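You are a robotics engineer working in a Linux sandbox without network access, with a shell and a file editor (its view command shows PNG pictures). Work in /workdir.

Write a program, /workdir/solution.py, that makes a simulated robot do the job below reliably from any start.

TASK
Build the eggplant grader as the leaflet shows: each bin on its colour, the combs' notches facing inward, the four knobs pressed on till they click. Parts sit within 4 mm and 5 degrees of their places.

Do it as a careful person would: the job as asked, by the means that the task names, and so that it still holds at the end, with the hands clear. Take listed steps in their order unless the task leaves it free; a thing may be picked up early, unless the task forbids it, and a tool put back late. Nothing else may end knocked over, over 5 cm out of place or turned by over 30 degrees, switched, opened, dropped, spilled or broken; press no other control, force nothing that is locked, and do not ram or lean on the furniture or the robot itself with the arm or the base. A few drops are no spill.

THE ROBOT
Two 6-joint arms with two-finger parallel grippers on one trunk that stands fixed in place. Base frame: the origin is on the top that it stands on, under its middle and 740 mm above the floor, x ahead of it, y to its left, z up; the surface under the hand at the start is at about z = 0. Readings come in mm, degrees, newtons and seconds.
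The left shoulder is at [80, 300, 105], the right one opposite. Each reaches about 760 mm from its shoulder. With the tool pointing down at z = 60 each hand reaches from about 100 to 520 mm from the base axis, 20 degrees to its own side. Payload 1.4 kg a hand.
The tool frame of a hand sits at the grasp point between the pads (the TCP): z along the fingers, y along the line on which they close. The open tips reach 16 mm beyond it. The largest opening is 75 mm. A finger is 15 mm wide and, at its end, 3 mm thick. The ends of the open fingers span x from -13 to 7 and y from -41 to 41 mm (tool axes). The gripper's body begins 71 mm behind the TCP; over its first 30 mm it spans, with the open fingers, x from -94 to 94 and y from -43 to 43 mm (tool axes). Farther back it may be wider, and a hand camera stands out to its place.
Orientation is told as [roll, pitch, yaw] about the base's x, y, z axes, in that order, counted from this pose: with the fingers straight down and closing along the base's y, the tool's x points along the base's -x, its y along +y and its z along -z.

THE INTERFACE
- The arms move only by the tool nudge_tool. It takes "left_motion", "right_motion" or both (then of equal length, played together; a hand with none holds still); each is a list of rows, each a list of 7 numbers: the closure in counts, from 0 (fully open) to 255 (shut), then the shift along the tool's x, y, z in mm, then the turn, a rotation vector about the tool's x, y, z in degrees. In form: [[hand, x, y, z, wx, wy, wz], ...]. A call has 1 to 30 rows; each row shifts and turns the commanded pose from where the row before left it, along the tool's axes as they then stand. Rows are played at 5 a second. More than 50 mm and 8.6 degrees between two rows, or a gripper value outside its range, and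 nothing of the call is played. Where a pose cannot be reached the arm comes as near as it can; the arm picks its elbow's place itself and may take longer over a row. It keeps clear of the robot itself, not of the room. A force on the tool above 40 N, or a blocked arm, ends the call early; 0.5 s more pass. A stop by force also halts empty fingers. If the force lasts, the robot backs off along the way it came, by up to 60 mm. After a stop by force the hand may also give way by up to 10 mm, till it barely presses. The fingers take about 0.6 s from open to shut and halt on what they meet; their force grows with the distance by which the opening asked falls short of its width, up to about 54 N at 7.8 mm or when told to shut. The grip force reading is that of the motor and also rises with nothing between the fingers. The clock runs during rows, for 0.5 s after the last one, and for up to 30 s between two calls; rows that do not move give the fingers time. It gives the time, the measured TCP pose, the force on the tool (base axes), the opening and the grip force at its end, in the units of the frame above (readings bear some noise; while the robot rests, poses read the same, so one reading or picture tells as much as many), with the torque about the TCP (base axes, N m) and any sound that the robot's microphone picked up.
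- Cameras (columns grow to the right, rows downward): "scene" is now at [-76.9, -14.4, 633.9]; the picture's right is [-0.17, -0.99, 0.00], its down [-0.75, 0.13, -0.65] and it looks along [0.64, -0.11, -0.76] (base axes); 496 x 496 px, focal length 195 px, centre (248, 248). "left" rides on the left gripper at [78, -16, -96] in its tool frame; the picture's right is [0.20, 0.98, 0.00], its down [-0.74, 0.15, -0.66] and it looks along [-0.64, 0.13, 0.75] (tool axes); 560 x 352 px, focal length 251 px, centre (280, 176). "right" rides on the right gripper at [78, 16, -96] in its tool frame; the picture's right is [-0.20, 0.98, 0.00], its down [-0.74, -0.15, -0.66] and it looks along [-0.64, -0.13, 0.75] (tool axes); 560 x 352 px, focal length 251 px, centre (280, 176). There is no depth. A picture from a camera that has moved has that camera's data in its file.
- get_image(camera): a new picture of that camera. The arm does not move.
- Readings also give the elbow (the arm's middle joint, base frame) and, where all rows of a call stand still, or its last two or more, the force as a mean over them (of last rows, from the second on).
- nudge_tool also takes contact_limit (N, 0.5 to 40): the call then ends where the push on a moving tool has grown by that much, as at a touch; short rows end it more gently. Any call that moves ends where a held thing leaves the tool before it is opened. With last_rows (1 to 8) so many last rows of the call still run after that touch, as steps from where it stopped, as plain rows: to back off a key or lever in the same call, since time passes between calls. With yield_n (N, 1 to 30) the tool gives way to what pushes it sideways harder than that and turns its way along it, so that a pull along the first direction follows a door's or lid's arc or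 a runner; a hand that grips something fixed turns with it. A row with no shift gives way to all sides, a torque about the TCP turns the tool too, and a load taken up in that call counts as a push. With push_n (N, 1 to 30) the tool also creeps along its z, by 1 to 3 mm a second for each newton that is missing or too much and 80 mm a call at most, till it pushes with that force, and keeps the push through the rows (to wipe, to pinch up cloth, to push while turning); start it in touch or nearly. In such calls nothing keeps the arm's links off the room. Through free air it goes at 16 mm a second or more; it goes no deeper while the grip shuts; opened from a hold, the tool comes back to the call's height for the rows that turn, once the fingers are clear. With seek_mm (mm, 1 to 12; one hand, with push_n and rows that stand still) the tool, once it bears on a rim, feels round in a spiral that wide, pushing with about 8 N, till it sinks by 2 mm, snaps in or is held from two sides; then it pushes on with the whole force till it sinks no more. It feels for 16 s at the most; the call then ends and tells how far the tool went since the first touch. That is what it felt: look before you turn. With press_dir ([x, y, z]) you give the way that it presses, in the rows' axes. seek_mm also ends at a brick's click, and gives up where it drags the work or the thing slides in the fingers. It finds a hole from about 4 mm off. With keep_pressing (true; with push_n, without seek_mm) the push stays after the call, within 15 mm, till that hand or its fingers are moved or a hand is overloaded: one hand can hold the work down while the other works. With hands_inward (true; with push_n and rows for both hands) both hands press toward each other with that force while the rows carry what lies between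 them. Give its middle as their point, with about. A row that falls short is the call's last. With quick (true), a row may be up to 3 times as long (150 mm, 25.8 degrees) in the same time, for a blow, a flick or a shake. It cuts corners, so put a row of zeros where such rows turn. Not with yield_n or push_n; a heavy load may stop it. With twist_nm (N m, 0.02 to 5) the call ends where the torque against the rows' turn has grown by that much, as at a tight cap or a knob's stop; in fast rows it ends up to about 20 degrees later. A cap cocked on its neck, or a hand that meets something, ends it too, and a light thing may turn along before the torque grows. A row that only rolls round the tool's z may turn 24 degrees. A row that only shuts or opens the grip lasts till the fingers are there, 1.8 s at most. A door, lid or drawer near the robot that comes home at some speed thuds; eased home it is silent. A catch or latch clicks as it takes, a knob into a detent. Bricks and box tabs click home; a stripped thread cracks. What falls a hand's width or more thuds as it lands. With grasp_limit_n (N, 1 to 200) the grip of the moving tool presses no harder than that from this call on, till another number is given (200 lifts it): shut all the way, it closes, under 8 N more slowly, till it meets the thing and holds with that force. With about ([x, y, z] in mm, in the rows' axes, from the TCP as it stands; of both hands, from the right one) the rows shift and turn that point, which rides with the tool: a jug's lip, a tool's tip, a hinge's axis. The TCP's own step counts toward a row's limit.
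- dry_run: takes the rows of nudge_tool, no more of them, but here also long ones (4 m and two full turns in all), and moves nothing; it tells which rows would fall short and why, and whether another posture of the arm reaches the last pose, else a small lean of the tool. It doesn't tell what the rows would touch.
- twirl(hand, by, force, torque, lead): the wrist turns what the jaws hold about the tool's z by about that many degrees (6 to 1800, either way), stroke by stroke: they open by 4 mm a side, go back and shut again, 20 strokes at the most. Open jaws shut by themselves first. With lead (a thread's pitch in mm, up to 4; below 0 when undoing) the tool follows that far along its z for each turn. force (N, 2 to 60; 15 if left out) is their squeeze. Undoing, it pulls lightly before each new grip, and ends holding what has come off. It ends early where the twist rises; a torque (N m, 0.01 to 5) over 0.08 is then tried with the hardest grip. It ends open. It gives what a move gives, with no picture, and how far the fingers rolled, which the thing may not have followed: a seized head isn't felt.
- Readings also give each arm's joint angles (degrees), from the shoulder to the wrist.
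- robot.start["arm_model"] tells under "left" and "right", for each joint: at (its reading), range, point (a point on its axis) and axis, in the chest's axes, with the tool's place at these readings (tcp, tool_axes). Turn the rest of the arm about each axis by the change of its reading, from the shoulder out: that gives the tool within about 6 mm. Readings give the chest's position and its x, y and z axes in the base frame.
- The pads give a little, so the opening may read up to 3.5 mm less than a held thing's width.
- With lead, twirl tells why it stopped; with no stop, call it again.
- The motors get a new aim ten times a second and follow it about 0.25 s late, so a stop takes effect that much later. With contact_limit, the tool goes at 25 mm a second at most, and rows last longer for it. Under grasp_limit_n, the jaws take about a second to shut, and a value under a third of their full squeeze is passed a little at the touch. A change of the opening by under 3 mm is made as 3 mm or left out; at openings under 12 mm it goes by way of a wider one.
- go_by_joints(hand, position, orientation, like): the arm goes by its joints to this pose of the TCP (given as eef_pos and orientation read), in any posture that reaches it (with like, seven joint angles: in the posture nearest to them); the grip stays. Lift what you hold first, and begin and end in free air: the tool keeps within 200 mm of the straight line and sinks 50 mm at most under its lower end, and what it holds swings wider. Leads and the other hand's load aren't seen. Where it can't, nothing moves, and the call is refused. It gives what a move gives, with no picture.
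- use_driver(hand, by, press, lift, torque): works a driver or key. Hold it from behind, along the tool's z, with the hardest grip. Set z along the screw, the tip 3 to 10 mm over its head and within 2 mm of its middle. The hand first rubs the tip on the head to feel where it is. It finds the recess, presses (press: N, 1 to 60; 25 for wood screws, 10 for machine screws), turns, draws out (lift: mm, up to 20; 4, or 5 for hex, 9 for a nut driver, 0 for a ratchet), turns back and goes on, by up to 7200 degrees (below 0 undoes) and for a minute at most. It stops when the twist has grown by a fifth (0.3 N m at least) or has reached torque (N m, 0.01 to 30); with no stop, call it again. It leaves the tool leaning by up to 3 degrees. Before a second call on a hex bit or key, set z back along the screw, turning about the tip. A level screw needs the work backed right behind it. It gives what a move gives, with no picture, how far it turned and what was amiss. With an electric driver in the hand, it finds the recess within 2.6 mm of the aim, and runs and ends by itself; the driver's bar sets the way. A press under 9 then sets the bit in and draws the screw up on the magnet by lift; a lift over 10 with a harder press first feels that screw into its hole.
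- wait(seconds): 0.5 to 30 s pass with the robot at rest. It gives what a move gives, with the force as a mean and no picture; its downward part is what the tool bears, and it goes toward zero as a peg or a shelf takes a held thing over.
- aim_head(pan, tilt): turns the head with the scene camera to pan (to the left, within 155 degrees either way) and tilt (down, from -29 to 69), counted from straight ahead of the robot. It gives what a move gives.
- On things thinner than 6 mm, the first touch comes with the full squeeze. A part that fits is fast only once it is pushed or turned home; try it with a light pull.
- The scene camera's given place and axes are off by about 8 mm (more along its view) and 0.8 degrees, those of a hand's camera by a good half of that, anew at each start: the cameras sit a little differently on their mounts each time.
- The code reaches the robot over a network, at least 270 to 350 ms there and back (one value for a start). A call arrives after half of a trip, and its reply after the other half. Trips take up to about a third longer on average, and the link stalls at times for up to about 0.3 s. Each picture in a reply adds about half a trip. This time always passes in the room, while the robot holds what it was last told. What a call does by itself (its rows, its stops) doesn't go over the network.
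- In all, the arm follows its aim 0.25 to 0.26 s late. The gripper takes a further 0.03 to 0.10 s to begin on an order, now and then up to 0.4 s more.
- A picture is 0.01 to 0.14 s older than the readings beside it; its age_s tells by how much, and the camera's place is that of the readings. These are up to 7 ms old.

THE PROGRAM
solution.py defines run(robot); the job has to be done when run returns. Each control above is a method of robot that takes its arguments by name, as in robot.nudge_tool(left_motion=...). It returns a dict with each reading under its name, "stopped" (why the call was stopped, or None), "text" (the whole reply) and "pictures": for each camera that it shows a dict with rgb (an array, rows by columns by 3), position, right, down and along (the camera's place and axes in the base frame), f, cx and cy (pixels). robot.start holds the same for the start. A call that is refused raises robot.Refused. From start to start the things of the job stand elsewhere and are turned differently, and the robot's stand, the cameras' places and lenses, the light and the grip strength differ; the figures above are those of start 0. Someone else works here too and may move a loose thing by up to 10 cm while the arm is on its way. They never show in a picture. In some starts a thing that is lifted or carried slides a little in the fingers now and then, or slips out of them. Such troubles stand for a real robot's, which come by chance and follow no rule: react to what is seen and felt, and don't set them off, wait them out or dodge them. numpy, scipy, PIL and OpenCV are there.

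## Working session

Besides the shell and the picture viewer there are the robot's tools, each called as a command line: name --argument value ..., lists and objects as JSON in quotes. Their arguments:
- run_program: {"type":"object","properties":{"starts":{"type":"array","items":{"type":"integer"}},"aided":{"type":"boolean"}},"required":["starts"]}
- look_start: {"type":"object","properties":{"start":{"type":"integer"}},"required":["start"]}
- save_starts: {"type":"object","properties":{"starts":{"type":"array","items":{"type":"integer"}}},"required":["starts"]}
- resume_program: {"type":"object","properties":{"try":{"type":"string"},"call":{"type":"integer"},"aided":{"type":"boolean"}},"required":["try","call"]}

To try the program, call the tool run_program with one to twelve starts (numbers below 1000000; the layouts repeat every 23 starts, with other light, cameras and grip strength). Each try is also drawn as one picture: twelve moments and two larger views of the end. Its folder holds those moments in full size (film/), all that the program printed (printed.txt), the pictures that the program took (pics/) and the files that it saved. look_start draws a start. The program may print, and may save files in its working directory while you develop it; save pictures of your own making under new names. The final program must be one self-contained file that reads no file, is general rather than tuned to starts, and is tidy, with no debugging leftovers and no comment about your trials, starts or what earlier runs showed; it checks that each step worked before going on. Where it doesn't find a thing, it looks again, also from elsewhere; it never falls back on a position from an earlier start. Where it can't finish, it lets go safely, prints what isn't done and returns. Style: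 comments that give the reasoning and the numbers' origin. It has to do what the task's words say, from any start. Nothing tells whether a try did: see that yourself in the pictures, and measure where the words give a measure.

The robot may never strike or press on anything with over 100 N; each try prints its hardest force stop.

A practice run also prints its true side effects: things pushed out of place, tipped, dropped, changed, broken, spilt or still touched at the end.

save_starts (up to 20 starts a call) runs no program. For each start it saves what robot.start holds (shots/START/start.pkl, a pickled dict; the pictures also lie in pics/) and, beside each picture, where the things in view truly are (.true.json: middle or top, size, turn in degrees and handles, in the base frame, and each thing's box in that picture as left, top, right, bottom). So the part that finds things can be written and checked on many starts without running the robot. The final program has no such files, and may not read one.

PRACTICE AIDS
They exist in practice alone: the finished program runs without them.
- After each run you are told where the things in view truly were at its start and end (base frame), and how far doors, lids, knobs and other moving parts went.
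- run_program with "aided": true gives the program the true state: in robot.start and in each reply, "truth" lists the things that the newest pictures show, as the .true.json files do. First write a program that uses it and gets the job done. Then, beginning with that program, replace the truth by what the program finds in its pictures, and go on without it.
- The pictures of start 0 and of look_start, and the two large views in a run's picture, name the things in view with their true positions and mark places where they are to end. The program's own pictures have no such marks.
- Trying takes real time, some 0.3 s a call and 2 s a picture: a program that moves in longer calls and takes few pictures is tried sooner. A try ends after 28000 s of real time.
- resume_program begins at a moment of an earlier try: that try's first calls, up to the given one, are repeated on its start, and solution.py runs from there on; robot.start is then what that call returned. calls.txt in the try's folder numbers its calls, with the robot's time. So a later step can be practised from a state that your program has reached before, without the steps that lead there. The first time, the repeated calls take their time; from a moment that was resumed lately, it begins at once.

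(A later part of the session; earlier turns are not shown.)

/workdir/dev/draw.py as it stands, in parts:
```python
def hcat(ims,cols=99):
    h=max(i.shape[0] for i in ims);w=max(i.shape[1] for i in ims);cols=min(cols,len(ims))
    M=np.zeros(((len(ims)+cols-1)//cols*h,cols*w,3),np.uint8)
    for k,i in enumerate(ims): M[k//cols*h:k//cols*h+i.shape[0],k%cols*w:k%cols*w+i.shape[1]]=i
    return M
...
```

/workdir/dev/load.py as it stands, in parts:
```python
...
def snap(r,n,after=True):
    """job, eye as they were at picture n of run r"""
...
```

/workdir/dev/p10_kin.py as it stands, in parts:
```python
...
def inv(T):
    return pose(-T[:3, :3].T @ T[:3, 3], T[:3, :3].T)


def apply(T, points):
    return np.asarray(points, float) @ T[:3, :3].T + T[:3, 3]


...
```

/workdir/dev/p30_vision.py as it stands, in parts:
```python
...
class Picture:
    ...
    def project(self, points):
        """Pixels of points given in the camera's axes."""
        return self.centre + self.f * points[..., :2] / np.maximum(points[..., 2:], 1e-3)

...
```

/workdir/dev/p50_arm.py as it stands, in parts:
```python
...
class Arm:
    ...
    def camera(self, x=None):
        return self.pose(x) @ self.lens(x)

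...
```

```bash
cd /workdir && cat dev/p80*.py dev/p90*.py
```

```text
# ---------------------------------------------------------------------------
# Getting about, and finding out where everything is
# ---------------------------------------------------------------------------

def parked(arm, outward):
    """The rest pose, swung outward by so many degrees."""
    return np.r_[outward * np.sign(ARM_AXIS[arm.name][1]), REST[1:]]


class Scout:
    """Moves the arms through free air and looks for things."""

    def __init__(self, world, planner):
        self.world, self.planner = world, planner
        self.swings = cycle((65, -25, 30))

    def floor(self):
        """Height up to which things may stand that are not yet found, or that someone has moved."""
        return max([35.0] + [t.shape.high[2] + 10 for t in self.world.things if not t.found()])

    def travel(self, arm, goal):
        for _ in range(4):
            corners = self.planner.route(arm, goal, self.floor()) or self._with_room(arm, goal)
            if not corners:
                raise Mishap(f"no free way for the {arm.name} arm")
            if arm.run_through(corners):
                return
        raise Mishap(f"the {arm.name} arm is blocked")

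    def _with_room(self, arm, goal):
        """The route to a goal after the other arm has made way, or None."""
        other, route = self.world.other(arm), partial(self.planner.route, floor=self.floor())
        for outward in () if other.held else (0, 35, 70):
            with other.imagined_at(parked(other, outward)):
                helps = route(arm, goal)
            aside = helps and route(other, parked(other, outward))
            if aside and other.run_through(aside):
                return route(arm, goal)
        return None

    def rest(self, arm):
        if np.abs(arm.joints() - REST)[1:].max() > 4 and not self.visit(arm, [parked(arm, a) for a in (0, 35, 70)]):
            raise Mishap(f"the {arm.name} arm cannot be drawn in")

    def swing(self, outward):
        """Swing both arms outward at rest, where they are too high up to meet anything."""
        for arm in self.world.arms:
            self.rest(arm)
        for arm in self.world.arms:
            arm.run_through([parked(arm, outward)])

    def visit(self, arm, views):
        """Go to the first of these views that there is a way to; false if there is none."""
        for q in views[:4]:
            with suppress(Mishap):
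                self.travel(arm, q)
                return True
        return False

    def find_missing(self, eye, least):
        """Search the eye's picture for all that is not yet found; true if nothing is missing then."""
        world = self.world
        for thing in world.things:
            if not thing.parent and not thing.found():
                world.find(eye, thing, least=least)
        return len(world.known()) == len(world.things)

    def overview(self, least):
        """Look over the table with the scene camera, with the arms swung this way and that."""
        for _ in range(3):
            self.swing(next(self.swings))
            self.world.look(self.world.head)
            if self.find_missing(self.world.head, least):
                break
        self.swing(0)

    def tune(self, arm, base):
        """Learn how the camera sits on the hand, and from looks at the base how the arm errs."""
        world, planner = self.world, self.planner
        for opening in (FULL_OPENING, 15, 45):
            arm.open_to(opening)
            world.sight_fingers(arm)
        good = 0
        for _ in range(6):
            # At first the hand may be some centimetres from where it is read.
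            target, floor = base.pose()[:3, 3], max(self.floor(), 110 if good else 150)
            if good:
                views = planner.views(arm, target, (300, 420), floor=floor)
                views = views[np.argsort(-np.linalg.norm(views[:8] - arm.joints(), axis=1))]
            else:
                views = planner.best_views(arm, [target], (300, 420), base, [((0, 0, 0), None)], floor=floor)
            if self.visit(arm, views):
                world.snap(arm)
                good += world.align(arm, base) > GOOD_SHARE
            if good == 3:
                return self.rest(arm)
        raise Mishap(f"the {arm.name} hand's camera does not show the base")

    def nearest_first(self, point):
        return sorted(self.world.arms, key=lambda arm: np.linalg.norm(ARM_AXIS[arm.name] - point))

    def look_at(self, point, thing=None, unlike=(), floor=60):
        """Take a picture of a point on the table, or a thing there, from close by.  Gives the arm used."""
        floor = max(self.floor(), floor)
        for arm in self.nearest_first(point):
            self.rest(self.world.other(arm))
            if thing:
                ends = [(end, None) for end in (thing.shape.low, thing.shape.high)]
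                views = self.planner.best_views(arm, [point], (200, 340), thing, ends, floor=floor)
            else:
                views = sorted(self.planner.views(arm, point, (200, 340), unlike, floor=floor)[:12],
                               key=lambda q: np.linalg.norm((fk(arm.name, q) @ arm.lens())[:2, 3] - point[:2]))
            if self.visit(arm, views):
                self.world.look(arm)
                return arm
        return None

    def confirm(self, thing):
        """Check from close by what was found from afar; forget it if it is not there."""
        world = self.world
        for _ in range(2):
            family = world.family(thing)
            main = family[len(family) // 2]
            arm = self.look_at(apply(main.pose(), (main.shape.low + main.shape.high) / 2), main)
            if not arm:
                continue
            for other in world.known():
                if not other.parent and not other.confirmed:
                    other.confirmed = world.verify(arm, other)
            self.find_missing(arm, 0.7)
            if thing.confirmed:
                return
        thing.forget()
        world.decoys.append((thing.name, thing.last_place))

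    def find_again(self, thing):
        """Look for a thing that seems to be gone: once more at its place, then around it, then everywhere."""
        if thing.found():
            self.world.at_work = [thing]
            self.look_at(apply(thing.pose(), thing.shape.hull()).mean(0), thing)
            if not thing.missed:
                return
        if thing.root().missed:
            thing = thing.root()
        thing.forget()
        arm = self.look_at(thing.last_place)
        if not (arm and self.find_missing(arm, 0.62)):
            self.overview(0.6)
        self.survey()

    def survey(self):
        """Find everything that is not yet found, and confirm it.  The longer that takes, the less will do."""
        world = self.world
        spots = [np.array([x, y, 0.0]) for y in (-480, 330, -220, 60) for x in (200, 480)]
        searches = 0
        for _ in range(5 * len(spots) + len(world.things)):
            doubtful = [t for t in world.known() if not t.parent and not t.confirmed]
            if doubtful:
                self.confirm(doubtful[0])
                continue
            if len(world.known()) == len(world.things):
                return
            searches += 1
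            least = max(0.66 - 0.015 * searches, 0.5)
            if searches % 5 == 0:
                self.overview(least)
            else:
                spots = spots[1:] + spots[:1]
                arm = self.look_at(spots[-1])
                if arm:
                    self.find_missing(arm, least)
        raise Mishap("not found: " + ", ".join(t.name for t in world.things if not t.found()))


# ---------------------------------------------------------------------------
# The job
# ---------------------------------------------------------------------------

class Job:
    def __init__(self, robot):
        self.world = world = World(robot)
        self.planner = Planner(world)
        self.scout = Scout(world, self.planner)
        self.fitter = Fitter(world, self.planner, self.scout)

        def part(name, shape, grips, colour=None, **search):
            thing = world.add(name, shape, **search)
            thing.grips, thing.colour = grips, colour
            return thing

        # Big things come first: what is found is masked in the search for the rest.
        self.leaflet = world.add("leaflet", leaflet_shape(), grain=6, period=360)
        self.base = world.add("base", base_shape(), grain=6, period=360)
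        self.base.give = spread(0.6, 0, 0, 0.2)
        grips = bin_grips(bin_shape("red"))
        self.bins = [part(f"{colour} bin", bin_shape(colour), grips, colour, grain=5) for colour in CELLS]
        holder = world.add("comb holder", holder_shape(), period=360)
        self.combs = []
        for colour, T in (("green", flat(-27, 0, 0, HOLDER_FLOOR)), ("white", flat(27, 0, 180, HOLDER_FLOOR))):
            shape = comb_shape(colour)
            self.combs.append(part(f"{colour} comb", shape, comb_grips(shape, colour), colour))
            self.combs[-1].put(holder, T, [0.8, 2, 0.2, 0.2, 0.3, 0.4])
            self.combs[-1].give = np.array([0.4, 0.4, 0.05, 0.05, 1.2, 0.2])       # it rocks in its slot
        rack = world.add("rod rest", rack_shape(), grain=3, period=360)
        grips = rod_grips(rod_shape())
        self.rods = [part("rod", rod_shape(), grips, grain=3) for _ in RACK_SLOTS]
        for rod, x in zip(self.rods, RACK_SLOTS):
            rod.put(rack, pose((x, 0, RACK_HEIGHT)), [0.4, 1, 0.2, 0.1, 0.1, 0.2])
        grips = keeper_grips(keeper_shape())
        self.keepers = [part("keeper bar", keeper_shape(), grips, grain=3.5, proof=0.76)      # shadows look like it
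                        for _ in range(2)]
        grips = knob_grips(knob_shape())
        self.knobs = [part("knob", knob_shape(), grips, grain=2.5, period=1) for _ in range(4)]

    def prepare(self):
        world, scout = self.world, self.scout
        for arm in world.arms:             # straight up and back from the table
            arm.run_through([REST])
        scout.overview(0.65)
        for thing in (self.leaflet, self.base):
            if not thing.found():
                raise Mishap(f"the {thing.name} is not to be seen")
            thing.confirmed = True
        for arm in world.arms:
            scout.tune(arm, self.base)
        world.look(world.head)
        scout.survey()

    def build(self):
        """The leaflet's steps.  The bins are looked over again before the rods shut them in."""
        bins = self.bin_seats()
        for seats in (bins, bins + self.comb_seats(), self.rod_seats(), self.keeper_seats(), self.knob_seats()):
            for _ in range(3):
                self.fill(seats)
                self.fitter.inspect(seats)
                if all(seat.part for seat in seats):
                    break
            else:
                self.fill(seats)

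    def fill(self, seats):
        """Fill the empty seats in their order; but of parts that are all alike, take the easiest first."""
        while empty := [seat for seat in seats if not seat.part]:
            empty = [seat for seat in empty if seat.parts == empty[0].parts]
            parts = [part for part in empty[0].parts if part not in [seat.part for seat in seats]]
            ease = np.array([[self.planner.ease(part, part.pose(), seat) if part.found() else np.inf
                              for seat in empty] for part in parts])
            rows, columns = linear_sum_assignment(np.minimum(ease, 20))
            k = ease[rows, columns].argmin()
            self.fitter.install(parts[rows[k]], empty[columns[k]])

    def bin_seats(self):
        """From the far end on: each is held by the wall that faces the cells still empty."""
        base = self.base
        store = np.mean([part.pose()[:3, 3] for part in self.bins], 0)
        ends = [((0, y, 0), base) for y in (-BIN_FOOT[1], BIN_FOOT[1])]
        return [Seat([part], base, flat(CELLS[part.colour], 0, 0, BOARD), RIB_HEIGHT, ends, (2.5, 2.5), lift=BIN_HEIGHT + 15)
                for part in self.bins[::1 if apply(inv(base.pose()), store)[0] > 0 else -1]]

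    def comb_seats(self):
        ends = [((0, y, 0), self.base) for y in (-90, 90)]
        return [Seat([part], self.base, flat(side * SLOT, 0, 90 + 90 * side, BOARD), RAIL_TOP - BOARD, ends, (1.0, 3.0), 2.5)
                for part, side in zip(self.combs, (-1, 1))]

    def rod_seats(self):
        return [RodSeat(self.rods, self.base, self.combs, number) for number in range(4)]

    def keeper_seats(self):
        return [Seat(self.keepers, comb, pose(COMB_TOP[comb.colour] * UP), PIN_LENGTH, [((0, y, 0), comb) for y in (-PIN, PIN)])
                for comb in self.combs]

    def knob_seats(self):
        return [Seat(self.knobs, comb, pose((0, y, COMB_TOP[comb.colour] + KEEPER_HEIGHT)), PIN_LENGTH - KEEPER_HEIGHT,
                     [((0, 0, 0), comb)], clicks=True) for comb in self.combs for y in (-PIN, PIN)]
```

```bash
cd /workdir && cat dev/p85*.py dev/debug.py dev/x_all.py dev/load.py
```

```text
# ---------------------------------------------------------------------------
# Picking a part up and putting it into its seat
# ---------------------------------------------------------------------------

class Fitter:
    def __init__(self, world, planner, scout):
        self.world, self.planner, self.scout = world, planner, scout

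    def install(self, part, seat):
        """Bring a part to its seat, by way of the table if it has to be taken anew."""
        banned, move = [], None
        for _ in range(10):
            try:
                self.free_hands()
                for thing in (seat.parent.root(), part):
                    if thing.missed or not thing.found():
                        self.scout.find_again(thing)
                move = self.planner.move(part, seat, banned)
                if not move:
                    part.root().confirmed = False
                    self.scout.survey()
                    raise Mishap(f"no way to take the {part.name} to its place")
                if self.pick(part, move):
                    self.put(part, move.arm, move.seat)
                if seat.part:
                    return
            except Mishap as mishap:
                print(f"{mishap}; trying anew")
                banned += [(move.arm, move.grasp)] if move else []
        raise Mishap(f"the {part.name} is not in its place")

    def inspect(self, seats, votes=None):
        """Look the seats over till the pictures agree, and empty those whose part is not in place.

        votes: what earlier pictures told of each.  Where a click was heard, that tells it better than any.
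        """
        def undecided(seat):
            return abs(sum(votes[seat])) < (2 if -1 in votes[seat] else 1)

        votes = {seat: (votes or {}).get(seat, []) for seat in seats if not seat.clicks}
        self.world.at_work = [seat.parent.root() for seat in seats[:1]]
        for seat in list(votes) * 3:
            eye = undecided(seat) and self.scout.look_at(apply(seat.pose(), seat.part.shape.hull()).mean(0), seat.part)
            for other in filter(undecided, votes) if eye else ():
                votes[other].append(self.world.verdict(eye, other.part, other))
        for seat in votes:
            if sum(votes[seat]) < 0:
                print(f"the {seat.part.name} is not in its place")
                seat.part.loosen(ASTRAY)
                seat.part = None
            else:
                seat.part.missed = False

    def free_hands(self):
        """Put down on the table what a hand still holds, or note that it is gone."""
        for arm in self.world.arms:
            part = arm.held
            if part and arm.gripping():
                arm.lift = part.grips.weight
                arm.go(self.planner.way_out(arm, arm.pose(), 25), step=5, free=False)
                spot = self.planner.put_down_spot(arm)
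                if not spot:
                    raise Mishap(f"no room to put the {part.name} down")
                self.put(part, arm, spot)
            elif part:
                part.attach(None)
                part.missed, arm.held, arm.lift = True, None, 0.0
                arm.open_to(part.grips.wide)
                arm.go(self.planner.way_out(arm, arm.pose(), 25), free=False)

    def pick(self, part, move):
        """Take a part and lift it.  False if it turned out to lie elsewhere."""
        world, scout, arm, grips = self.world, self.scout, move.arm, part.grips
        world.at_work = [part]
        scout.rest(world.other(arm))
        arm.open_to(grips.wide)
        planned = part.pose()
        scout.travel(arm, arm.solve(backed(planned @ move.grasp)))
        for back in (22, 8):
            world.look(arm)
            shift, angle = gap(part.pose(), planned)
            if part.missed or shift > 12 or angle > 6 and part.period > 1:
                return False
            there = arm.go(backed(part.pose() @ move.grasp, back), step=6)
            if not there:
                break
        if not there or arm.settle(part.pose() @ move.grasp, 1.0) > 4:
            arm.go(backed(arm.pose()), step=6, free=False)
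            raise Mishap(f"the hand does not get to the {part.name}")
        arm.open_to(0)
        if not max(grips.width - 5, 0.8) < arm.width < grips.width + 2:
            arm.open_to(grips.wide)
            part.loosen(spread(4, 0, 0, 4))
            arm.go(backed(arm.pose()), step=6)
            raise Mishap(f"the fingers missed the {part.name}")
        self._take_hold(arm, part, move)
        arm.lift = grips.weight
        arm.go(self.planner.way_out(arm, arm.pose(), 30), step=6, free=False)
        world.look(arm)
        return True

    def _take_hold(self, arm, part, move):
        """Believe that the part goes with the hand, squared up between the pads."""
        part.attach(arm, inv(move.alike))
        arm.held, arm.held_width, grasp = part, arm.width, move.alike @ move.grasp
        part.loosen([0.5, 3, 0.5, 2, 0.7, 2])

        def off(x):
            T = part.relative(x) @ grasp
            return np.r_[apply(T, PINCH * UP)[1] / 0.3, T[[0, 2], 1] / np.radians(0.7)]

        self.world.belief.require(off, part.block)

    def _tool_for(self, part, seat, miss):
        return seat.missed_by(miss) @ inv(part.relative())

    def _post_watcher(self, arm, part, seat):
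        """Bring the other hand's camera to where it best shows what the arm's own cannot."""
        watcher, planner = self.world.other(arm), self.planner
        now, sunk = arm.joints(), seat.stages()[0].sunk
        home = self._tool_for(part, seat, 0 * sunk)
        busy = [arm.balls()]
        for T in (home, backed(home)):
            with arm.imagined_at(np.where(np.isnan(arm.solve(T)), now, arm.solve(T))):
                busy.append(arm.balls())
        ends = apply(seat.pose(), seat.points()) + (seat.depth if len(seat.ends) == 1 else 0) * UP
        size = np.ptp(ends, axis=0).max()
        watcher.open_to(15)
        with arm.imagined_at(arm.solve(self._tool_for(part, seat, sunk + 3 * UP))):
            views = planner.best_views(watcher, [ends.mean(0), ends[0], ends[-1]], (135 + 0.2 * size, 260 + 0.4 * size),
                                       part, seat.ends, arm, others=np.concatenate(busy))
        if not self.scout.visit(watcher, views):
            return []
        # The end that shows better goes in first.
        blur = planner.blur(watcher, part, seat.ends)[:, 0, 0]
        seat.ends = [seat.ends[k] for k in np.argsort(blur)]
        return [watcher]

    def put(self, part, arm, seat):
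        world = self.world
        world.at_work = [part] + seat.takers()
        clicks = world.clicks
        for _ in range(3):
            eyes = self._approach(part, arm, seat)
            if self._insert(part, arm, seat, eyes[0]) and self._seat(part, arm, seat):
                break
            arm.go(self.planner.way_out(arm, arm.pose(), seat.depth + 15), step=5, free=False)
            part.loosen(2 * SLIP)
        else:
            raise Mishap(f"the {part.name} does not go into its place")
        if seat.clicks and world.clicks == clicks:
            self._press(part, arm, seat)
        self._let_go(part, arm, seat)
        for eye in eyes[::-1]:
            world.look(eye)
        votes = [world.verdict(eye, part, seat) for eye in eyes if seat.parent and not seat.clicks]
        arm.go(self.planner.way_out(arm, arm.pose(), 0), free=False)
        if seat.parent:
            seat.part = part
            self.inspect([seat], {seat: votes})

    def _approach(self, part, arm, seat):
        """Bring the part close over its seat.  Gives the cameras that watch it, the better one first."""
        world = self.world
        above = self._tool_for(part, seat, seat.stages()[0].hover[:1] * [0, 0, 1])
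        self.scout.travel(arm, arm.solve(self.planner.way_out(arm, above, 16)))
        world.look(arm)
        eyes = ([] if seat.roomy else self._post_watcher(arm, part, seat)) + [arm]
        for eye in eyes[:-1]:
            world.look(eye)
        arm.go(self._tool_for(part, seat, seat.stages()[0].hover + 6 * UP), step=5)
        for eye in eyes[::-1]:
            world.look(eye)
        return eyes

    def _insert(self, part, arm, seat, eye):
        """Get each end of the part into its opening; false if that fails.

        The wrist is too soft to slide a part about on a rim, so one that lands there is lifted and aimed anew.
        """
        stages = seat.stages()
        hunts = [Hunt(stage.window) for stage in stages]
        end = 0
        for _ in range(9):
            stage, aside = stages[end], np.zeros((len(seat.ends), 3))
            aside[end:, :2] = hunts[end].aim()
            if end and seat.slide:
                arm.go(self._tool_for(part, seat, stage.hover + aside), step=2.5, free=False)
            else:
                self._hover(part, arm, seat, end, stage.hover + aside, eye)
            # The arm gives about 1 mm to the newton, so these few millimetres press only lightly.
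            arm.go(self._tool_for(part, seat, stage.sunk + aside), step=2.5, free=False)
            self._touched(part, seat)
            self.world.look(eye)
            if part.missed:
                return False
            done = seat.ends_in(part.pose())
            if done == len(seat.ends):
                return True
            done = min(done, len(stages) - 1)
            if done == end:
                hunts[end].failed((seat.miss(part.pose()) - stage.hover)[end, :2])
            end = done
        return False

    def _hover(self, part, arm, seat, end, miss, eye):
        """Hold one end right over its opening.  Friction stops the joints a little differently each time."""
        looked = False
        for count in range(14):
            off = (seat.miss(part.pose()) - miss)[end]
            if max(np.hypot(*off[:2] / seat.window), abs(off[2]) / 3) > 0.4 + 0.03 * count:
                arm.go(self._tool_for(part, seat, miss), step=4)
                looked = False
            elif looked or not seat.parent:
                return
            else:
                self.world.look(eye)
                looked = True

    def _touched(self, part, seat):
        part.loosen(PIVOT)
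        for taker in seat.takers():
            taker.loosen(taker.give)

    def _seat(self, part, arm, seat):
        """Lower the part all the way, in the middle of its play.  False if the hand stays too high for that.

        An end on a rim would keep the part's middle up by half the depth, however it turns in the fingers.
        """
        arm.go(self._tool_for(part, seat, np.zeros((1, 3))), step=3, free=False)
        if np.abs(seat.miss(part.pose())).max() > 1.5:
            arm.go(self._tool_for(part, seat, 2.5 * UP[None]), step=3)
        arm.lift = 0.0
        arm.go(self._tool_for(part, seat, np.zeros((1, 3))), step=3, free=False)
        if seat.miss(part.pose())[:, 2].mean() < max(0.38 * seat.depth, 3.8):
            return True
        arm.lift = part.grips.weight
        return False

    def _press(self, part, arm, seat):
        """Press ever harder till it clicks.  Friction takes a sixth, so the last step stays under the stop at 40 N."""
        clicks, home = self.world.clicks, self._tool_for(part, seat, np.zeros((1, 3)))
        for force in (16, 22, 28, 34, 39, 43):
            arm.lift = -force
            if not arm.go(home, free=False) or self.world.clicks > clicks:
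                break
        arm.lift = 0.0
        arm.go(home, free=False)
        if self.world.clicks == clicks:
            raise Mishap(f"the {part.name} does not click")

    def _let_go(self, part, arm, seat):
        arm.held = None
        arm.open_to(part.grips.loose)
        self._touched(part, seat)
        part.attach(seat.parent)
        part.loosen(spread(1.0, 1.5, 2.0, 0.5))          # it settles as the fingers open
        part.rests_at(raised(seat.relative(), -seat.drop), seat.window[0])
        arm.go(backed(arm.pose(), 30), step=6)


# ===== development only =====
import pickle, time, os, traceback
np.set_printoptions(precision=1, suppress=True, linewidth=200)
exec(open('/workdir/dev/draw.py').read())
DBG = dict(n=0, calls=0, t0=time.time(), pics=0)
def log(*a):
    print('[%d p%d %.0fs]' % (DBG['calls'], DBG['n'], time.time() - DBG['t0']), *a, file=DBG.setdefault('f', open('log.txt', 'a')), flush=True)
def state(w):
    own = w.things + w.arms
    return dict(x=w.belief.x.copy(), P=w.belief.P.copy(),
                things=[(own.index(t.parent) if t.parent else None, t.anchor, t.confirmed, t.missed) for t in w.things], viewpoints=[list(t.viewpoints) for t in w.things], at_work=[own.index(t) for t in w.at_work],
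                arms=[dict({k: np.copy(getattr(a, k)) for k in ('read', 'moments', 'lead', 'lag', 'command', 'given_mount')}, lift=a.lift, lifting=a.lifting, held_width=a.held_width, width=a.width, closure=a.closure,
                           command_known=a.command_known, held=own.index(a.held) if a.held else None) for a in w.arms], head=w.head.picture.camera)
def set_state(w, s):
    own = w.things + w.arms
    w.belief.x, w.belief.P = s['x'].copy(), s['P'].copy()
    for t, (p, a, c, m) in zip(w.things, s['things']):
        t.parent, t.anchor, t.confirmed, t.missed = (None if p is None else own[p]), a, c, m
    for t, v in zip(w.things, s.get('viewpoints', [[]] * 99)): t.viewpoints = list(v)
    w.at_work = [own[i] for i in s.get('at_work', [])]
    for a, d in zip(w.arms, s['arms']):
        for k, v in d.items(): setattr(a, k, v)
        a.held = None if d['held'] is None else own[d['held']]
    w.head.picture.camera = s['head']
def begin(robot, resume=None):
    '''resume: (run folder name, calls)'''
    spy = Spy(robot)
    if resume:
        d = '/workdir/runs/' + resume[0]
        spy.start = pickle.load(open(d + '/start.pkl' if os.path.exists(d + '/start.pkl') else '/workdir/shots/%s/start.pkl' % d.split('start')[1], 'rb'))
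    pickle.dump({k: v for k, v in spy.start.items()}, open('start.pkl', 'wb'))
    job = Job(spy)
    if resume:
        f = d + ('/after_%03d.pkl' % resume[1] if len(resume) == 2 else '/snap/%03d_after.pkl' % resume[2])
        set_state(job.world, pickle.load(open(f, 'rb'))); DBG['calls'] = resume[1]
    pickle.dump(state(job.world), open('first.pkl', 'wb')); DBG['world'] = job.world
    return job
def checkpoint(w):
    pickle.dump(state(w), open('after_%03d.pkl' % DBG['calls'], 'wb'))
class Spy:
    def __init__(s, r): s.r = r; s.start = r.start; s.Refused = r.Refused
    def __getattr__(s, name):
        def call(**k):
            DBG['calls'] += 1
            r = getattr(s.r, name)(**k); DBG['last'] = r
            if r.get('stopped') or 'out of reach' in r['text'] or 'heard' in r['text']: log('CALL', name, r.get('stopped'), ' | '.join(l for l in r['text'].split('\n') if not l.startswith(('left_', 'right_', 'chest', 'head', 't:', 'left j', 'right j')))[:400])
            return r
        return call
def wrap_method(cls, name, after=None, before=None):
    f = getattr(cls, name)
    def g(self, *a, **k):
        if before: before(self, *a, **k)
        r = f(self, *a, **k)
        if after: after(self, r, *a, **k)
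        return r
    setattr(cls, name, g)
def _snap(w, r, eye):
    DBG['n'] += 1
    os.makedirs('snap', exist_ok=True)
    d = DBG['last']['pictures'][eye.name]
    pickle.dump(dict(state=state(w), eye=eye.name, pic=d, calls=DBG['calls'], truth=DBG['last'].get('truth')), open('snap/%03d.pkl' % DBG['n'], 'wb'))
def _after(w, eye):
    pickle.dump(state(w), open('snap/%03d_after.pkl' % DBG['n'], 'wb'))
def short(t): return t.name.replace(' ', '')[:7]
TRUE_NAME = {'bin': 'size bin', 'comb': ('tall comb', 'short comb'), 'rod': 'grading rod', 'bar': 'keeper bar', 'knob': 'push knob'}
def versus(w, part, truth):
    '''true middle in the base's axes, estimate minus truth'''
    if isinstance(truth, dict): truth = truth.get('things')
    for t in truth or []:
        if t['name'] == 'grader base': DBG['base'] = t
    if not truth or 'base' not in DBG or not part.found(): return ''
    B = flat(*DBG['base']['centre'][:2], DBG['base']['yaw']); mine = inv(w.things[1].pose()) @ part.pose()
    mid = apply(mine, (part.shape.low + part.shape.high) / 2)
    c = [(np.linalg.norm(apply(inv(B), t['centre']) - mid), i) for i, t in enumerate(truth) if t['name'] in TRUE_NAME[part.name.split()[-1]]]
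    if not c or min(c)[0] > 40: return ''
    t = truth[min(c)[1]]; true = apply(inv(B), t['centre'])
    zs = apply(mine, part.shape.hull())[:, 2]
    return 'TRUE %s z%s tilt %s | est-true %s z %.1f %.1f' % (true, t['foot_top_z'], t['tilt'], mid - true, zs.min(), zs.max())
def _study(w, r, eye):
    for a in w.arms:
        if a.held: DBG['part'] = a.held
    v = versus(w, DBG['part'], DBG['last'].get('truth')) if 'part' in DBG else ''
    if v: log('        ', v)
    _after(w, eye); log('  look', eye.name, ' '.join(short(t) for t in w.things if t.seen), 'MISSED ' + ' '.join(short(t) for t in w.things if t.missed) if any(t.missed for t in w.things) else '')
def _find(w, r, eye, t, *a, **k):
    _after(w, eye)
    if r: log('  found', t.name, eye.name, '%.2f' % r, t.pose()[:3, 3], '%.0f' % yaw_of(t.pose()))
if not globals().get('OFFLINE'):
    wrap_method(World, 'snap', _snap)
    wrap_method(World, 'study', _study)
    wrap_method(World, 'find', _find)
    wrap_method(World, 'sight_fingers', lambda w, r, arm: (_after(w, arm), log('  fingers', arm.name, r, w.belief.x[arm.mount])))
    wrap_method(World, 'align', lambda w, r, eye, t: (_after(w, eye), log('  align', eye.name, '%.2f' % r, w.belief.x[eye.offset], t.pose()[:3, 3])))
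    wrap_method(World, 'verify', lambda w, r, eye, t: r and (_after(w, eye), log('  confirmed', t.name, t.pose()[:3, 3], '%.0f' % yaw_of(t.pose()))))
    wrap_method(Planner, 'route', lambda p, r, arm, goal, *a, **k: log('  route', arm.name, None if r is None else len(r), fk(arm.name, goal)[:3, 3]))
    wrap_method(Mishap, '__init__', lambda e, r, *a: log('MISHAP', *a))
def tool_info(T):
    return 'lean %.0f' % np.degrees(np.arccos(-T[2, 2]))
def _go(a, r, T, **k):
    d = difference(a.pose(), T)
    log('    go', a.name, r, 'err', d, 'F', a.force, 'w %.1f' % a.width)
def _ends_in(s, r, T):
    log('   ENDS IN', r, s.miss(T).ravel())
if not globals().get('OFFLINE'):
    wrap_method(Fitter, 'install', before=lambda f, part, seat: log('INSTALL', part.name, part.pose()[:3, 3], '->', seat.pose()[:3, 3]))
    wrap_method(Planner, 'move', lambda p, r, part, seat, *a: log(' move', None if not r else '%s cost %.1f %s %s grasp %s %s' % (r.arm.name, r.cost, 'direct' if r.seat is seat else 'via %s' % r.seat.T[:2, 3], tool_info(part.pose() @ r.grasp), apply(r.grasp, PINCH * UP), tool_info(r.seat.pose() @ r.alike @ r.grasp))))
    wrap_method(Arm, 'go', _go)
    wrap_method(Seat, 'ends_in', _ends_in)
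    wrap_method(Fitter, '_hover', lambda f, r, part, arm, seat, end, miss, eye: log('   hover', end, 'aim', miss[end], 'is', seat.miss(part.pose()).ravel()))
    wrap_method(Fitter, '_take_hold', before=lambda f, arm, part, move: log('  held width %.1f' % arm.width, untwist(inv(arm.pose()) @ part.pose() @ move.grasp)))
    wrap_method(World, 'verdict', lambda w, r, eye, part, seat: r and log(' verdict' if r > 0 else ' AGAINST', eye.name, part.name, versus(w, part, DBG['last'].get('truth'))))
    wrap_method(Fitter, 'inspect', lambda f, r, seats, *a: log(' SITS', [bool(s.part) for s in seats]))
    wrap_method(Fitter, 'install', lambda f, r, part, seat: pickle.dump(state(f.world), open('after_%03d.pkl' % DBG['calls'], 'wb')))
# ----- event recorder: everything that changes the belief, so that runs can be replayed offline
EVENTS = []
def _ref(w, v):
    own = w.things + w.arms + [w.head, w]
    for i, o in enumerate(own):
        if v is o: return ('@', i)
    if isinstance(v, Move): return ('@move', _ref(w, v.arm), v.grasp, v.alike)
    if isinstance(v, list) and v and isinstance(v[0], Thing): return ('@list', [_ref(w, t) for t in v])
    if isinstance(v, dict): return {k: x for k, x in v.items() if k not in ('pictures', 'truth', 'text')}
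    if isinstance(v, Fitter): return ('@fitter',)
    if isinstance(v, Seat): return None
    return v
def _deref(job, v):
    w = job.world
    if isinstance(v, tuple) and v and isinstance(v[0], str):
        if v[0] == '@': return (w.things + w.arms + [w.head, w])[v[1]]
        if v[0] == '@move': return Move(0, _deref(job, v[1]), v[2], v[3], None)
        if v[0] == '@list': return [_deref(job, t) for t in v[1]]
        if v[0] == '@fitter': return job.fitter
    return v
def record(cls, name):
    f = getattr(cls, name)
    def g(self, *a, **k):
        w = DBG.get('world')
        if w and not DBG.get('depth'):
            EVENTS.append(dict(name=name, args=[_ref(w, v) for v in (self,) + a], kw={n: _ref(w, v) for n, v in k.items()}, calls=DBG['calls'], n=DBG['n'],
                               held=[_ref(w, x.held) for x in w.arms], at_work=[_ref(w, t) for t in w.at_work],
                               found=[t.anchor is not None for t in w.things], confirmed=[t.confirmed for t in w.things]))
        DBG['depth'] = DBG.get('depth', 0) + 1
        try: return f(self, *a, **k)
        finally: DBG['depth'] -= 1
    setattr(cls, name, g)
if not globals().get('OFFLINE'):
    for c, names in ((World, 'note snap study find verify verdict align sight_fingers'), (Fitter, '_take_hold'), (Thing, 'put attach loosen rests_at forget')):
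        for name in names.split(): record(c, name)
def save_events():
    pickle.dump(EVENTS, open('events.pkl', 'wb'))
RESUME = None
def run(robot):
    job = begin(robot, RESUME)
    log('T0', time.time())
    try:
        if not RESUME:
            job.prepare()
            checkpoint(job.world)
        else:
            fill = job.fill
            def fill_rest(seats):
                for seat in seats:
                    for part in seat.parts:
                        if not seat.part and part not in DBG.setdefault('taken', []) and part.parent is seat.parent and seat.holds(part.pose()):
                            seat.part = part; DBG['taken'].append(part)
                fill(seats)
            job.fill = fill_rest
        job.build()
        for arm in job.world.arms: job.scout.rest(arm)
        print('DONE', end=' ')
    except Exception:
        print(traceback.format_exc()[-300:]); log(traceback.format_exc())
    save_events()
    print('calls', DBG['calls'], 'pics', DBG['n'], 'clicks', job.world.clicks, '%.0fs' % (time.time() - DBG['t0']))
import glob,pickle,json,sys,time
for f in sorted(glob.glob('/workdir/dev/p[0-9]*.py')): exec(compile(open(f).read(),f,'exec'))
OFFLINE=True;exec(open('/workdir/dev/debug.py').read())
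np.set_printoptions(precision=2,suppress=True,linewidth=190)
class Fake:
    class Refused(Exception): pass
    def __init__(s,n): s.start=pickle.load(open(f'/workdir/shots/{n}/start.pkl','rb'))
def truth(n):
    out={}
    for c in ('scene','left','right'):
        for t in json.load(open(f'/workdir/shots/{n}/pics/000_{c}.true.json'))['things']: out[t['name'],tuple(t['centre'])]=t
    return list(out.values())
def run_dir(r): return glob.glob('/workdir/runs/%03d_start%s'%(int(str(r).split('_')[0]),str(r).split('_')[1] if '_' in str(r) else '*'))[0] if not str(r).startswith('/') else r
_J={}
def snap(r,n,after=True):
    """job, eye as they were at picture n of run r"""
    d=run_dir(r);s=pickle.load(open(d+'/snap/%03d.pkl'%n,'rb'))
    if 'j' not in _J: _J['j']=Job(Fake(0))
    j=_J['j'];w=j.world
    f=d+'/snap/%03d_after.pkl'%n
    st=pickle.load(open(f,'rb')) if after and os.path.exists(f) else s['state']
    eye=w.head if s['eye']=='scene' else w.arms[HANDS.index(s['eye'])];eye.picture=Picture(s['pic']);set_state(w,st)
    return j,eye
```

```bash
cd /workdir && cat dev/t_drops.py dev/x_drop.py dev/see.py dev/draw.py dev/ed.py; python3 - <<'E'
import pickle
D=pickle.load(open('/workdir/dev/drops27.pkl','rb'))
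print(len(D));print(D[0])
E
```

```text
exec(open('/workdir/dev/load.py').read())
def drops(run=27):
    out=[]
    for d in sorted(glob.glob('/workdir/runs/%03d_start*'%run)):
        r='%d_%s'%(run,d.split('start')[1])
        for k in pickle.load(open(d+'/drops.pkl','rb')):
            k['run']=r
            if not k['snaps']: continue
            j,eye=snap(r,k['snaps'][0]);w=j.world;part=w.things[k['thing']];k['name']=part.name
            base=json.load(open('/workdir/shots/%d/pics/000_scene.true.json'%(int(r.split('_')[1])%23)))['things']
            b=[t for t in base if t['name']=='grader base'][0]
            for n in k['snaps']:
                t=pickle.load(open(d+'/snap/%03d.pkl'%n,'rb'))['truth'];t=t['things'] if isinstance(t,dict) else t
                k.setdefault('all',[]).extend(t)
            M=w.things[1].pose()@inv(flat(*b['centre'][:2],b['yaw']))    # true -> belief
            names=TRUE_NAME[part.name.split()[-1]]
            if 'comb' in part.name: names='tall comb' if 'green' in part.name else 'short comb'
            others=[apply(t.pose(),(t.shape.low+t.shape.high)/2) for t in w.known() if t.name.split()[-1]==part.name.split()[-1]]
            others+=[o['true'] for o in out if o['run']==r and o['name'].split()[-1]==part.name.split()[-1] and o['true'] is not None and 'comb' not in part.name]
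            c=[(np.linalg.norm((apply(M,t['centre'])-k['before'][:3,3])[:2]),i) for i,t in enumerate(k['all']) if t['name'] in names and all(np.linalg.norm(apply(M,t['centre'])-o)>7 for o in others)]
            k['t']=k['all'][min(c)[1]] if c else None;k['true']=apply(M,k['t']['centre']) if c else None;k['M']=M;del k['all']
            out.append(k)
    return out
if __name__=='__main__':
    D=drops();pickle.dump(D,open('/workdir/dev/drops27.pkl','wb'))
    for kind in ('knob','bar','rod','bin','comb'):
        print(kind)
        s=''
        for k in D:
            if k['name'].endswith(kind):
                s+='%s/%d %s h%.0f '%(k['run'][3:],k['snaps'][0],k['how'][0],k['before'][2,3])+('d%.0f t%d z%d-%d | '%(np.linalg.norm((k['true']-k['before'][:3,3])[:2]),k['t']['tilt'],*k['t']['foot_top_z']) if k['t'] else '? | ')
        print(s)
def run(robot):
    job = begin(robot)
    w, scout, planner, fitter = job.world, job.scout, job.planner, job.fitter
    job.prepare(); checkpoint(w)
    rnd = np.random.default_rng(int(time.time() * 1000) % 100000)
    bins, combs = job.bin_seats(), job.comb_seats()
    def virtual(parts, k, z, y=0.0):
        return Seat(parts, job.base, combs[k].T @ pose((0, y, COMB_TOP[job.combs[k].colour] + z)), 20, [((0, 0, 0), None)])
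    plan = [(p, virtual(job.knobs, k // 2, 14, (-PIN, PIN)[k % 2])) for k, p in enumerate(job.knobs)]
    plan += [(p, virtual(job.keepers, 0, 0)) for p in job.keepers]
    plan += [(p, Seat(job.rods, job.base, flat(0, 0, 90, 97), 12, [((0, 0, 0), None)])) for p in job.rods[1:3]]
    plan += [(s.parts[0], s) for s in bins[:2] + combs]
    drops = []
    for part, seat in plan:
        try:
            move = planner.move(part, seat)
            if not move or not fitter.pick(part, move): continue
            arm = move.arm
            before = part.pose()
            if rnd.random() < 0.45:
                how = 'lift'
                arm.go(raised(arm.pose(), rnd.uniform(0, 15)), step=6, free=False)
                before = part.pose(); arm.held = None
                arm.open_to(part.grips.wide)
            else:
                above = fitter._tool_for(part, move.seat, np.array([[0, 0, move.seat.depth + 2.0]]))
                corners = planner.route(arm, arm.solve(planner.way_out(arm, above, 16)), scout.floor())
                if not corners: corners = [arm.joints()]
                share = rnd.uniform(0.15, 0.9); how = 'travel %.2f' % share
                end = arm.joints() + share * (corners[0] - arm.joints())
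                count = max(int(sweep(arm.name, arm.joints(), end) / 25), 1) + 3
                path = np.linspace(arm.joints(), end, count + 1)[1:]
                n, row = [0], arm._row
                def late(step=np.eye(4)):
                    n[0] += 1
                    if n[0] >= count - 2: arm.closure = int(round(255 * (1 - part.grips.wide / FULL_OPENING)))
                    return row(step)
                arm._row, arm.held = late, None
                arm._follow(path)
                del arm._row
                before = part.pose()
            arm.lift = 0.0
            part.attach(None); part.forget()
            arm.go(planner.way_out(arm, arm.pose(), 25), free=False)
            first, unlike = DBG['n'] + 1, []
            for _ in range(4):
                eye = scout.look_at(part.last_place, unlike=unlike, floor=100)
                if eye: unlike.append(eye.camera()[:3, 3])
            drops.append(dict(thing=w.things.index(part), before=before, snaps=list(range(first, DBG['n'] + 1)), how=how))
            log('DROP', part.name, how, before[:3, 3], drops[-1]['snaps'])
            pickle.dump(drops, open('drops.pkl', 'wb'))
        except Mishap as e:
            log('skip', e)
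            for a in w.arms:
                if a.held:
                    a.held.attach(None); a.held.forget(); a.held = None; a.lift = 0.0; a.open_to(40)
    save_events()
    print('drops', len(drops), 'calls', DBG['calls'])
# see.py run scale n[b][r][@x0,y0,x1,y1] ...   b: belief before the picture, r: raw
exec(open('/workdir/dev/load.py').read())
out=[];sc=float(sys.argv[2])
for a in sys.argv[3:]:
    a,_,crop=a.partition('@');j,eye=snap(sys.argv[1],int(a.strip('br')),'b' not in a)
    im=cv2.resize(eye.picture.rgb[...,::-1].astype(np.uint8),None,fx=sc,fy=sc,interpolation=cv2.INTER_CUBIC) if 'r' in a else overlay(j.world,eye,sc)
    if crop: c=(np.array(crop.split(','),float)*sc).astype(int);im=im[c[1]:c[3],c[0]:c[2]].copy()
    cv2.putText(im,a+eye.name,(3,14),0,.5,(0,255,255));out.append(im)
cv2.imwrite('/workdir/v/a.png',hcat(out,max(1,2000//out[0].shape[1])))
def hcat(ims,cols=99):
    h=max(i.shape[0] for i in ims);w=max(i.shape[1] for i in ims);cols=min(cols,len(ims))
    M=np.zeros(((len(ims)+cols-1)//cols*h,cols*w,3),np.uint8)
    for k,i in enumerate(ims): M[k//cols*h:k//cols*h+i.shape[0],k%cols*w:k%cols*w+i.shape[1]]=i
    return M
def overlay(world,eye,scale=2,balls=False):
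    picture=eye.picture;known=world.known();C=eye.camera()
    im=cv2.resize(picture.rgb[...,::-1].astype(np.uint8),None,fx=scale,fy=scale,interpolation=cv2.INTER_CUBIC)
    want=[i for i,t in enumerate(known) if t.shape.edges or t.shape.rims]
    if not want: return im
    m=Matches(picture,list(zip(world._shapes(),inv(C)@world._poses())),want,world._blinds(eye));m.search(4)
    aim,sure=m.assign(np.zeros(len(m.pixels)),np.ones(len(m.pixels)))
    for p,a,w in zip(m.pixels,m.across,sure):
        t=np.array([a[1],-a[0]])*1.1
        ends=[tuple(np.round(((p+k*t+0.5)*scale-0.5)*16).astype(int)) for k in (-1,1)]
        cv2.line(im,*ends,(0,255,0) if w>0.5 else (255,0,255),1,cv2.LINE_AA,4)
    if balls:
        for b in world._blinds(eye):
            if b[2]>b[3]: cv2.polylines(im,[picture.silhouette(b[:3]+b[3]*BALL_CORNERS)*scale],True,(0,200,255))
    return im
def sub(f, a, b, n=1):
    f = f if '/' in f else __import__('glob').glob('/workdir/dev/%s*.py' % f)[0]
    s = open(f).read()
    assert s.count(a) >= 1, (f, a)
    open(f, 'w').write(s.replace(a, b) if n == 0 else s.replace(a, b, n))
def cut(f, start, end, new):
    f = __import__('glob').glob('/workdir/dev/%s*.py' % f)[0]
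    s = open(f).read(); a = s.index(start); b = s.index(end, a) if end else len(s)
    open(f, 'w').write(s[:a] + new + s[b:])
128
{'thing': 16, 'before': array([[-8.65501209e-01,  5.00588850e-01,  1.78454764e-02,
         4.85038919e+02],
       [-5.00726284e-01, -8.65596465e-01, -3.99347220e-03,
        -3.21741011e+02],
       [ 1.34478936e-02, -1.23920541e-02,  9.99832782e-01,
         2.62939637e+01],
       [ 0.00000000e+00,  0.00000000e+00,  0.00000000e+00,
         1.00000000e+00]]), 'snaps': [24, 25, 26, 27], 'how': 'lift', 'run': '27_0', 'name': 'knob', 't': {'name': 'push knob', 'centre': [487.0, -311.0, 9.0], 'size': [19.0, 19.0, 18.0], 'yaw': 111.0, 'tilt': 0, 'foot_top_z': [0.0, 19.0]}, 'true': array([ 484.35430063, -312.88134173,    8.42756326]), 'M': array([[ 9.99892514e-01, -1.45413264e-02,  1.87344858e-03,
        -7.13256735e+00],
       [ 1.45439583e-02,  9.99893252e-01, -1.39898577e-03,
        -8.98485709e+00],
       [-1.85290549e-03,  1.42608276e-03,  9.99997267e-01,
         7.73464572e-01],
       [ 0.00000000e+00,  0.00000000e+00,  0.00000000e+00,
         1.00000000e+00]])}
```

```bash
cd /workdir && cat > dev/t_dv.py <<'E'
# t_dv.py kind filter half scale [max]: crops around the true place of dropped parts, 4 views in a row
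exec(open('/workdir/dev/load.py').read())
D=pickle.load(open('/workdir/dev/drops27.pkl','rb'))
kind,filt,half,size=sys.argv[1],sys.argv[2],float(sys.argv[3]),int(sys.argv[4]);out=[]
for i,k in enumerate(D):
    if not k['name'].endswith(kind) or not k['t']: continue
    t=k['t'];tilt=t['tilt']
    if not eval(filt): continue
    print(i,k['run'],k['how'],t['tilt'],t['yaw'],t['foot_top_z'],t['size'])
    for n in (k['snaps']+k['snaps'][-1:]*4)[:4]:
        j,eye=snap(k['run'],n);p=apply(inv(eye.camera()),k['true']);c=eye.picture.project(p);r=half*eye.picture.f/max(np.linalg.norm(p),50)
        A=np.array([[2*r/size,0,c[0]-r],[0,2*r/size,c[1]-r]])
        im=cv2.warpAffine(eye.picture.rgb[...,::-1].astype(np.uint8),A,(size,size),flags=cv2.INTER_CUBIC|cv2.WARP_INVERSE_MAP)
        im=im[::-1,::-1].copy();cv2.putText(im,'%d t%d'%(i,tilt),(3,14),0,.45,(0,255,255));out.append(im)
    if len(out)>=4*int(sys.argv[5]): break
cv2.imwrite('/workdir/v/a.png',hcat(out,int(sys.argv[6])))
E
OMP_NUM_THREADS=1 python3 dev/t_dv.py knob "tilt>20" 22 150 18 12
```

```text
1 27_0 travel 0.49 88 154.0 [-4.0, 22.0] [19.0, 19.0, 18.0]
25 27_25 travel 0.87 88 28.0 [-4.0, 22.0] [19.0, 19.0, 18.0]
26 27_25 travel 0.24 88 158.0 [-4.0, 22.0] [19.0, 19.0, 18.0]
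36 27_26 travel 0.19 90 -45.0 [-4.0, 23.0] [19.0, 19.0, 18.0]
47 27_28 travel 0.86 86 6.0 [-4.0, 22.0] [19.0, 19.0, 18.0]
49 27_28 travel 0.83 88 -157.0 [-4.0, 22.0] [19.0, 19.0, 18.0]
50 27_28 travel 0.84 118 -142.0 [21.0, 50.0] [19.0, 19.0, 18.0]
72 27_32 travel 0.21 88 -134.0 [-4.0, 22.0] [19.0, 19.0, 18.0]
80 27_34 travel 0.44 88 166.0 [-4.0, 22.0] [19.0, 19.0, 18.0]
81 27_34 travel 0.37 88 -26.0 [-4.0, 22.0] [19.0, 19.0, 18.0]
94 27_35 travel 0.43 86 178.0 [-4.0, 22.0] [19.0, 19.0, 18.0]
102 27_38 travel 0.68 88 32.0 [-4.0, 22.0] [19.0, 19.0, 18.0]
103 27_38 travel 0.35 90 -166.0 [-1.0, 20.0] [19.0, 19.0, 18.0]
120 27_43 travel 0.20 88 21.0 [-4.0, 22.0] [19.0, 19.0, 18.0]
```

View /workdir/v/a.png

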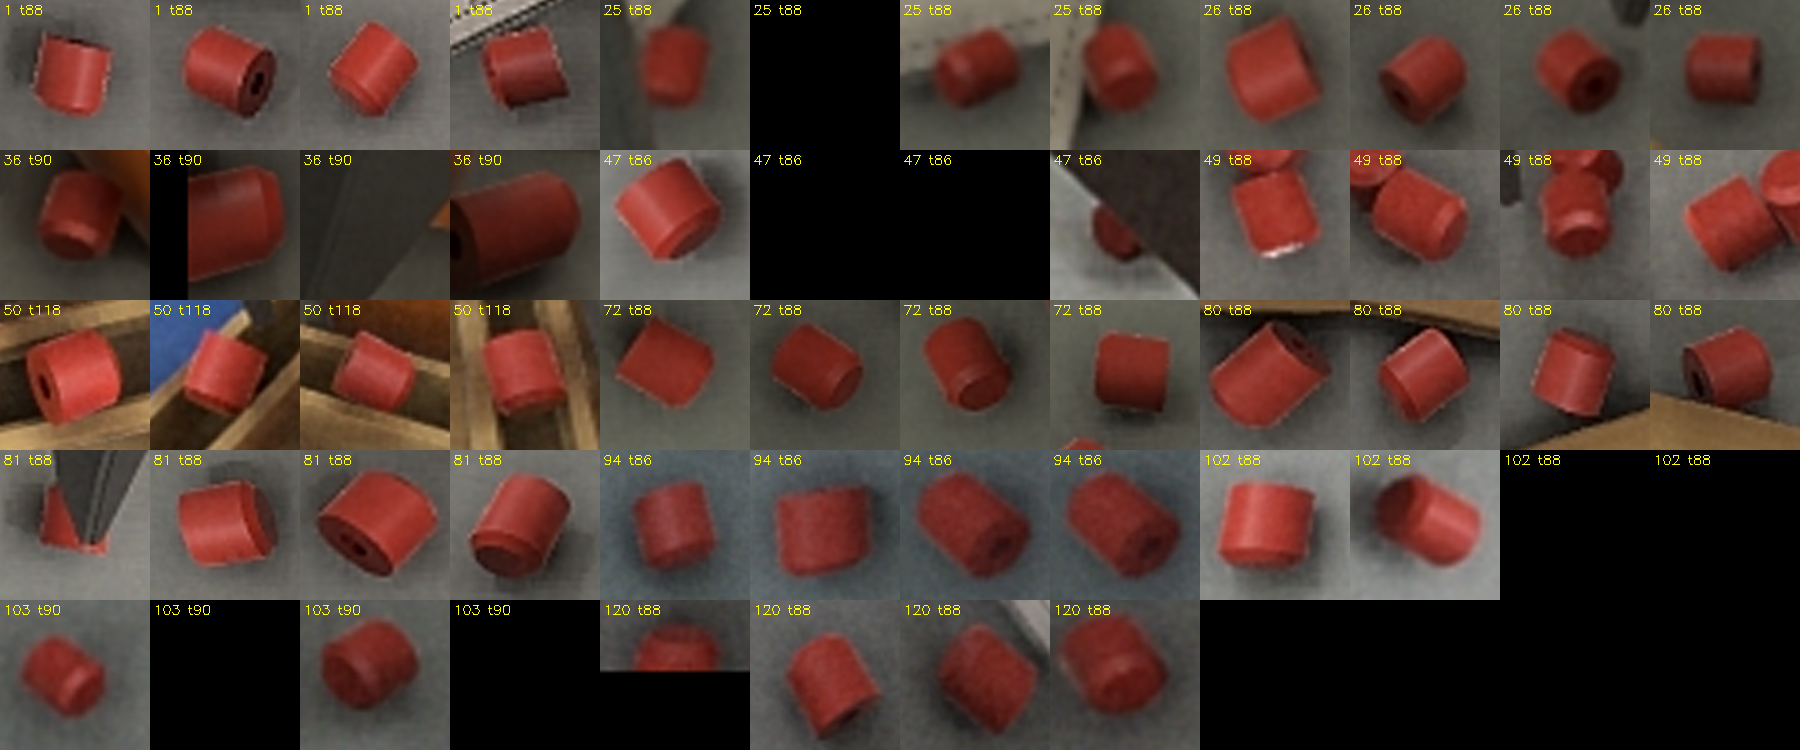

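```bash
cd /workdir && OMP_NUM_THREADS=1 python3 dev/t_dv.py rod "True" 170 240 12 8
```

```text
6 27_0 travel 0.86 91 166.0 [11.0, 29.0] [10.0, 10.0, 286.0]
7 27_0 lift 90 176.0 [12.0, 24.0] [10.0, 10.0, 286.0]
18 27_22 lift 90 -163.0 [12.0, 24.0] [10.0, 10.0, 286.0]
19 27_22 lift 90 -163.0 [12.0, 24.0] [10.0, 10.0, 286.0]
29 27_25 travel 0.67 90 176.0 [-1.0, 11.0] [10.0, 10.0, 286.0]
30 27_25 travel 0.31 90 173.0 [16.0, 28.0] [10.0, 10.0, 286.0]
53 27_28 travel 0.59 90 7.0 [11.0, 25.0] [10.0, 10.0, 286.0]
54 27_28 lift 90 7.0 [13.0, 23.0] [10.0, 10.0, 286.0]
65 27_29 travel 0.60 90 166.0 [15.0, 29.0] [10.0, 10.0, 286.0]
66 27_29 lift 90 164.0 [11.0, 25.0] [10.0, 10.0, 286.0]
75 27_32 lift 90 -25.0 [16.0, 28.0] [10.0, 10.0, 286.0]
86 27_34 travel 0.82 79 152.0 [-2.0, 67.0] [10.0, 10.0, 286.0]
```

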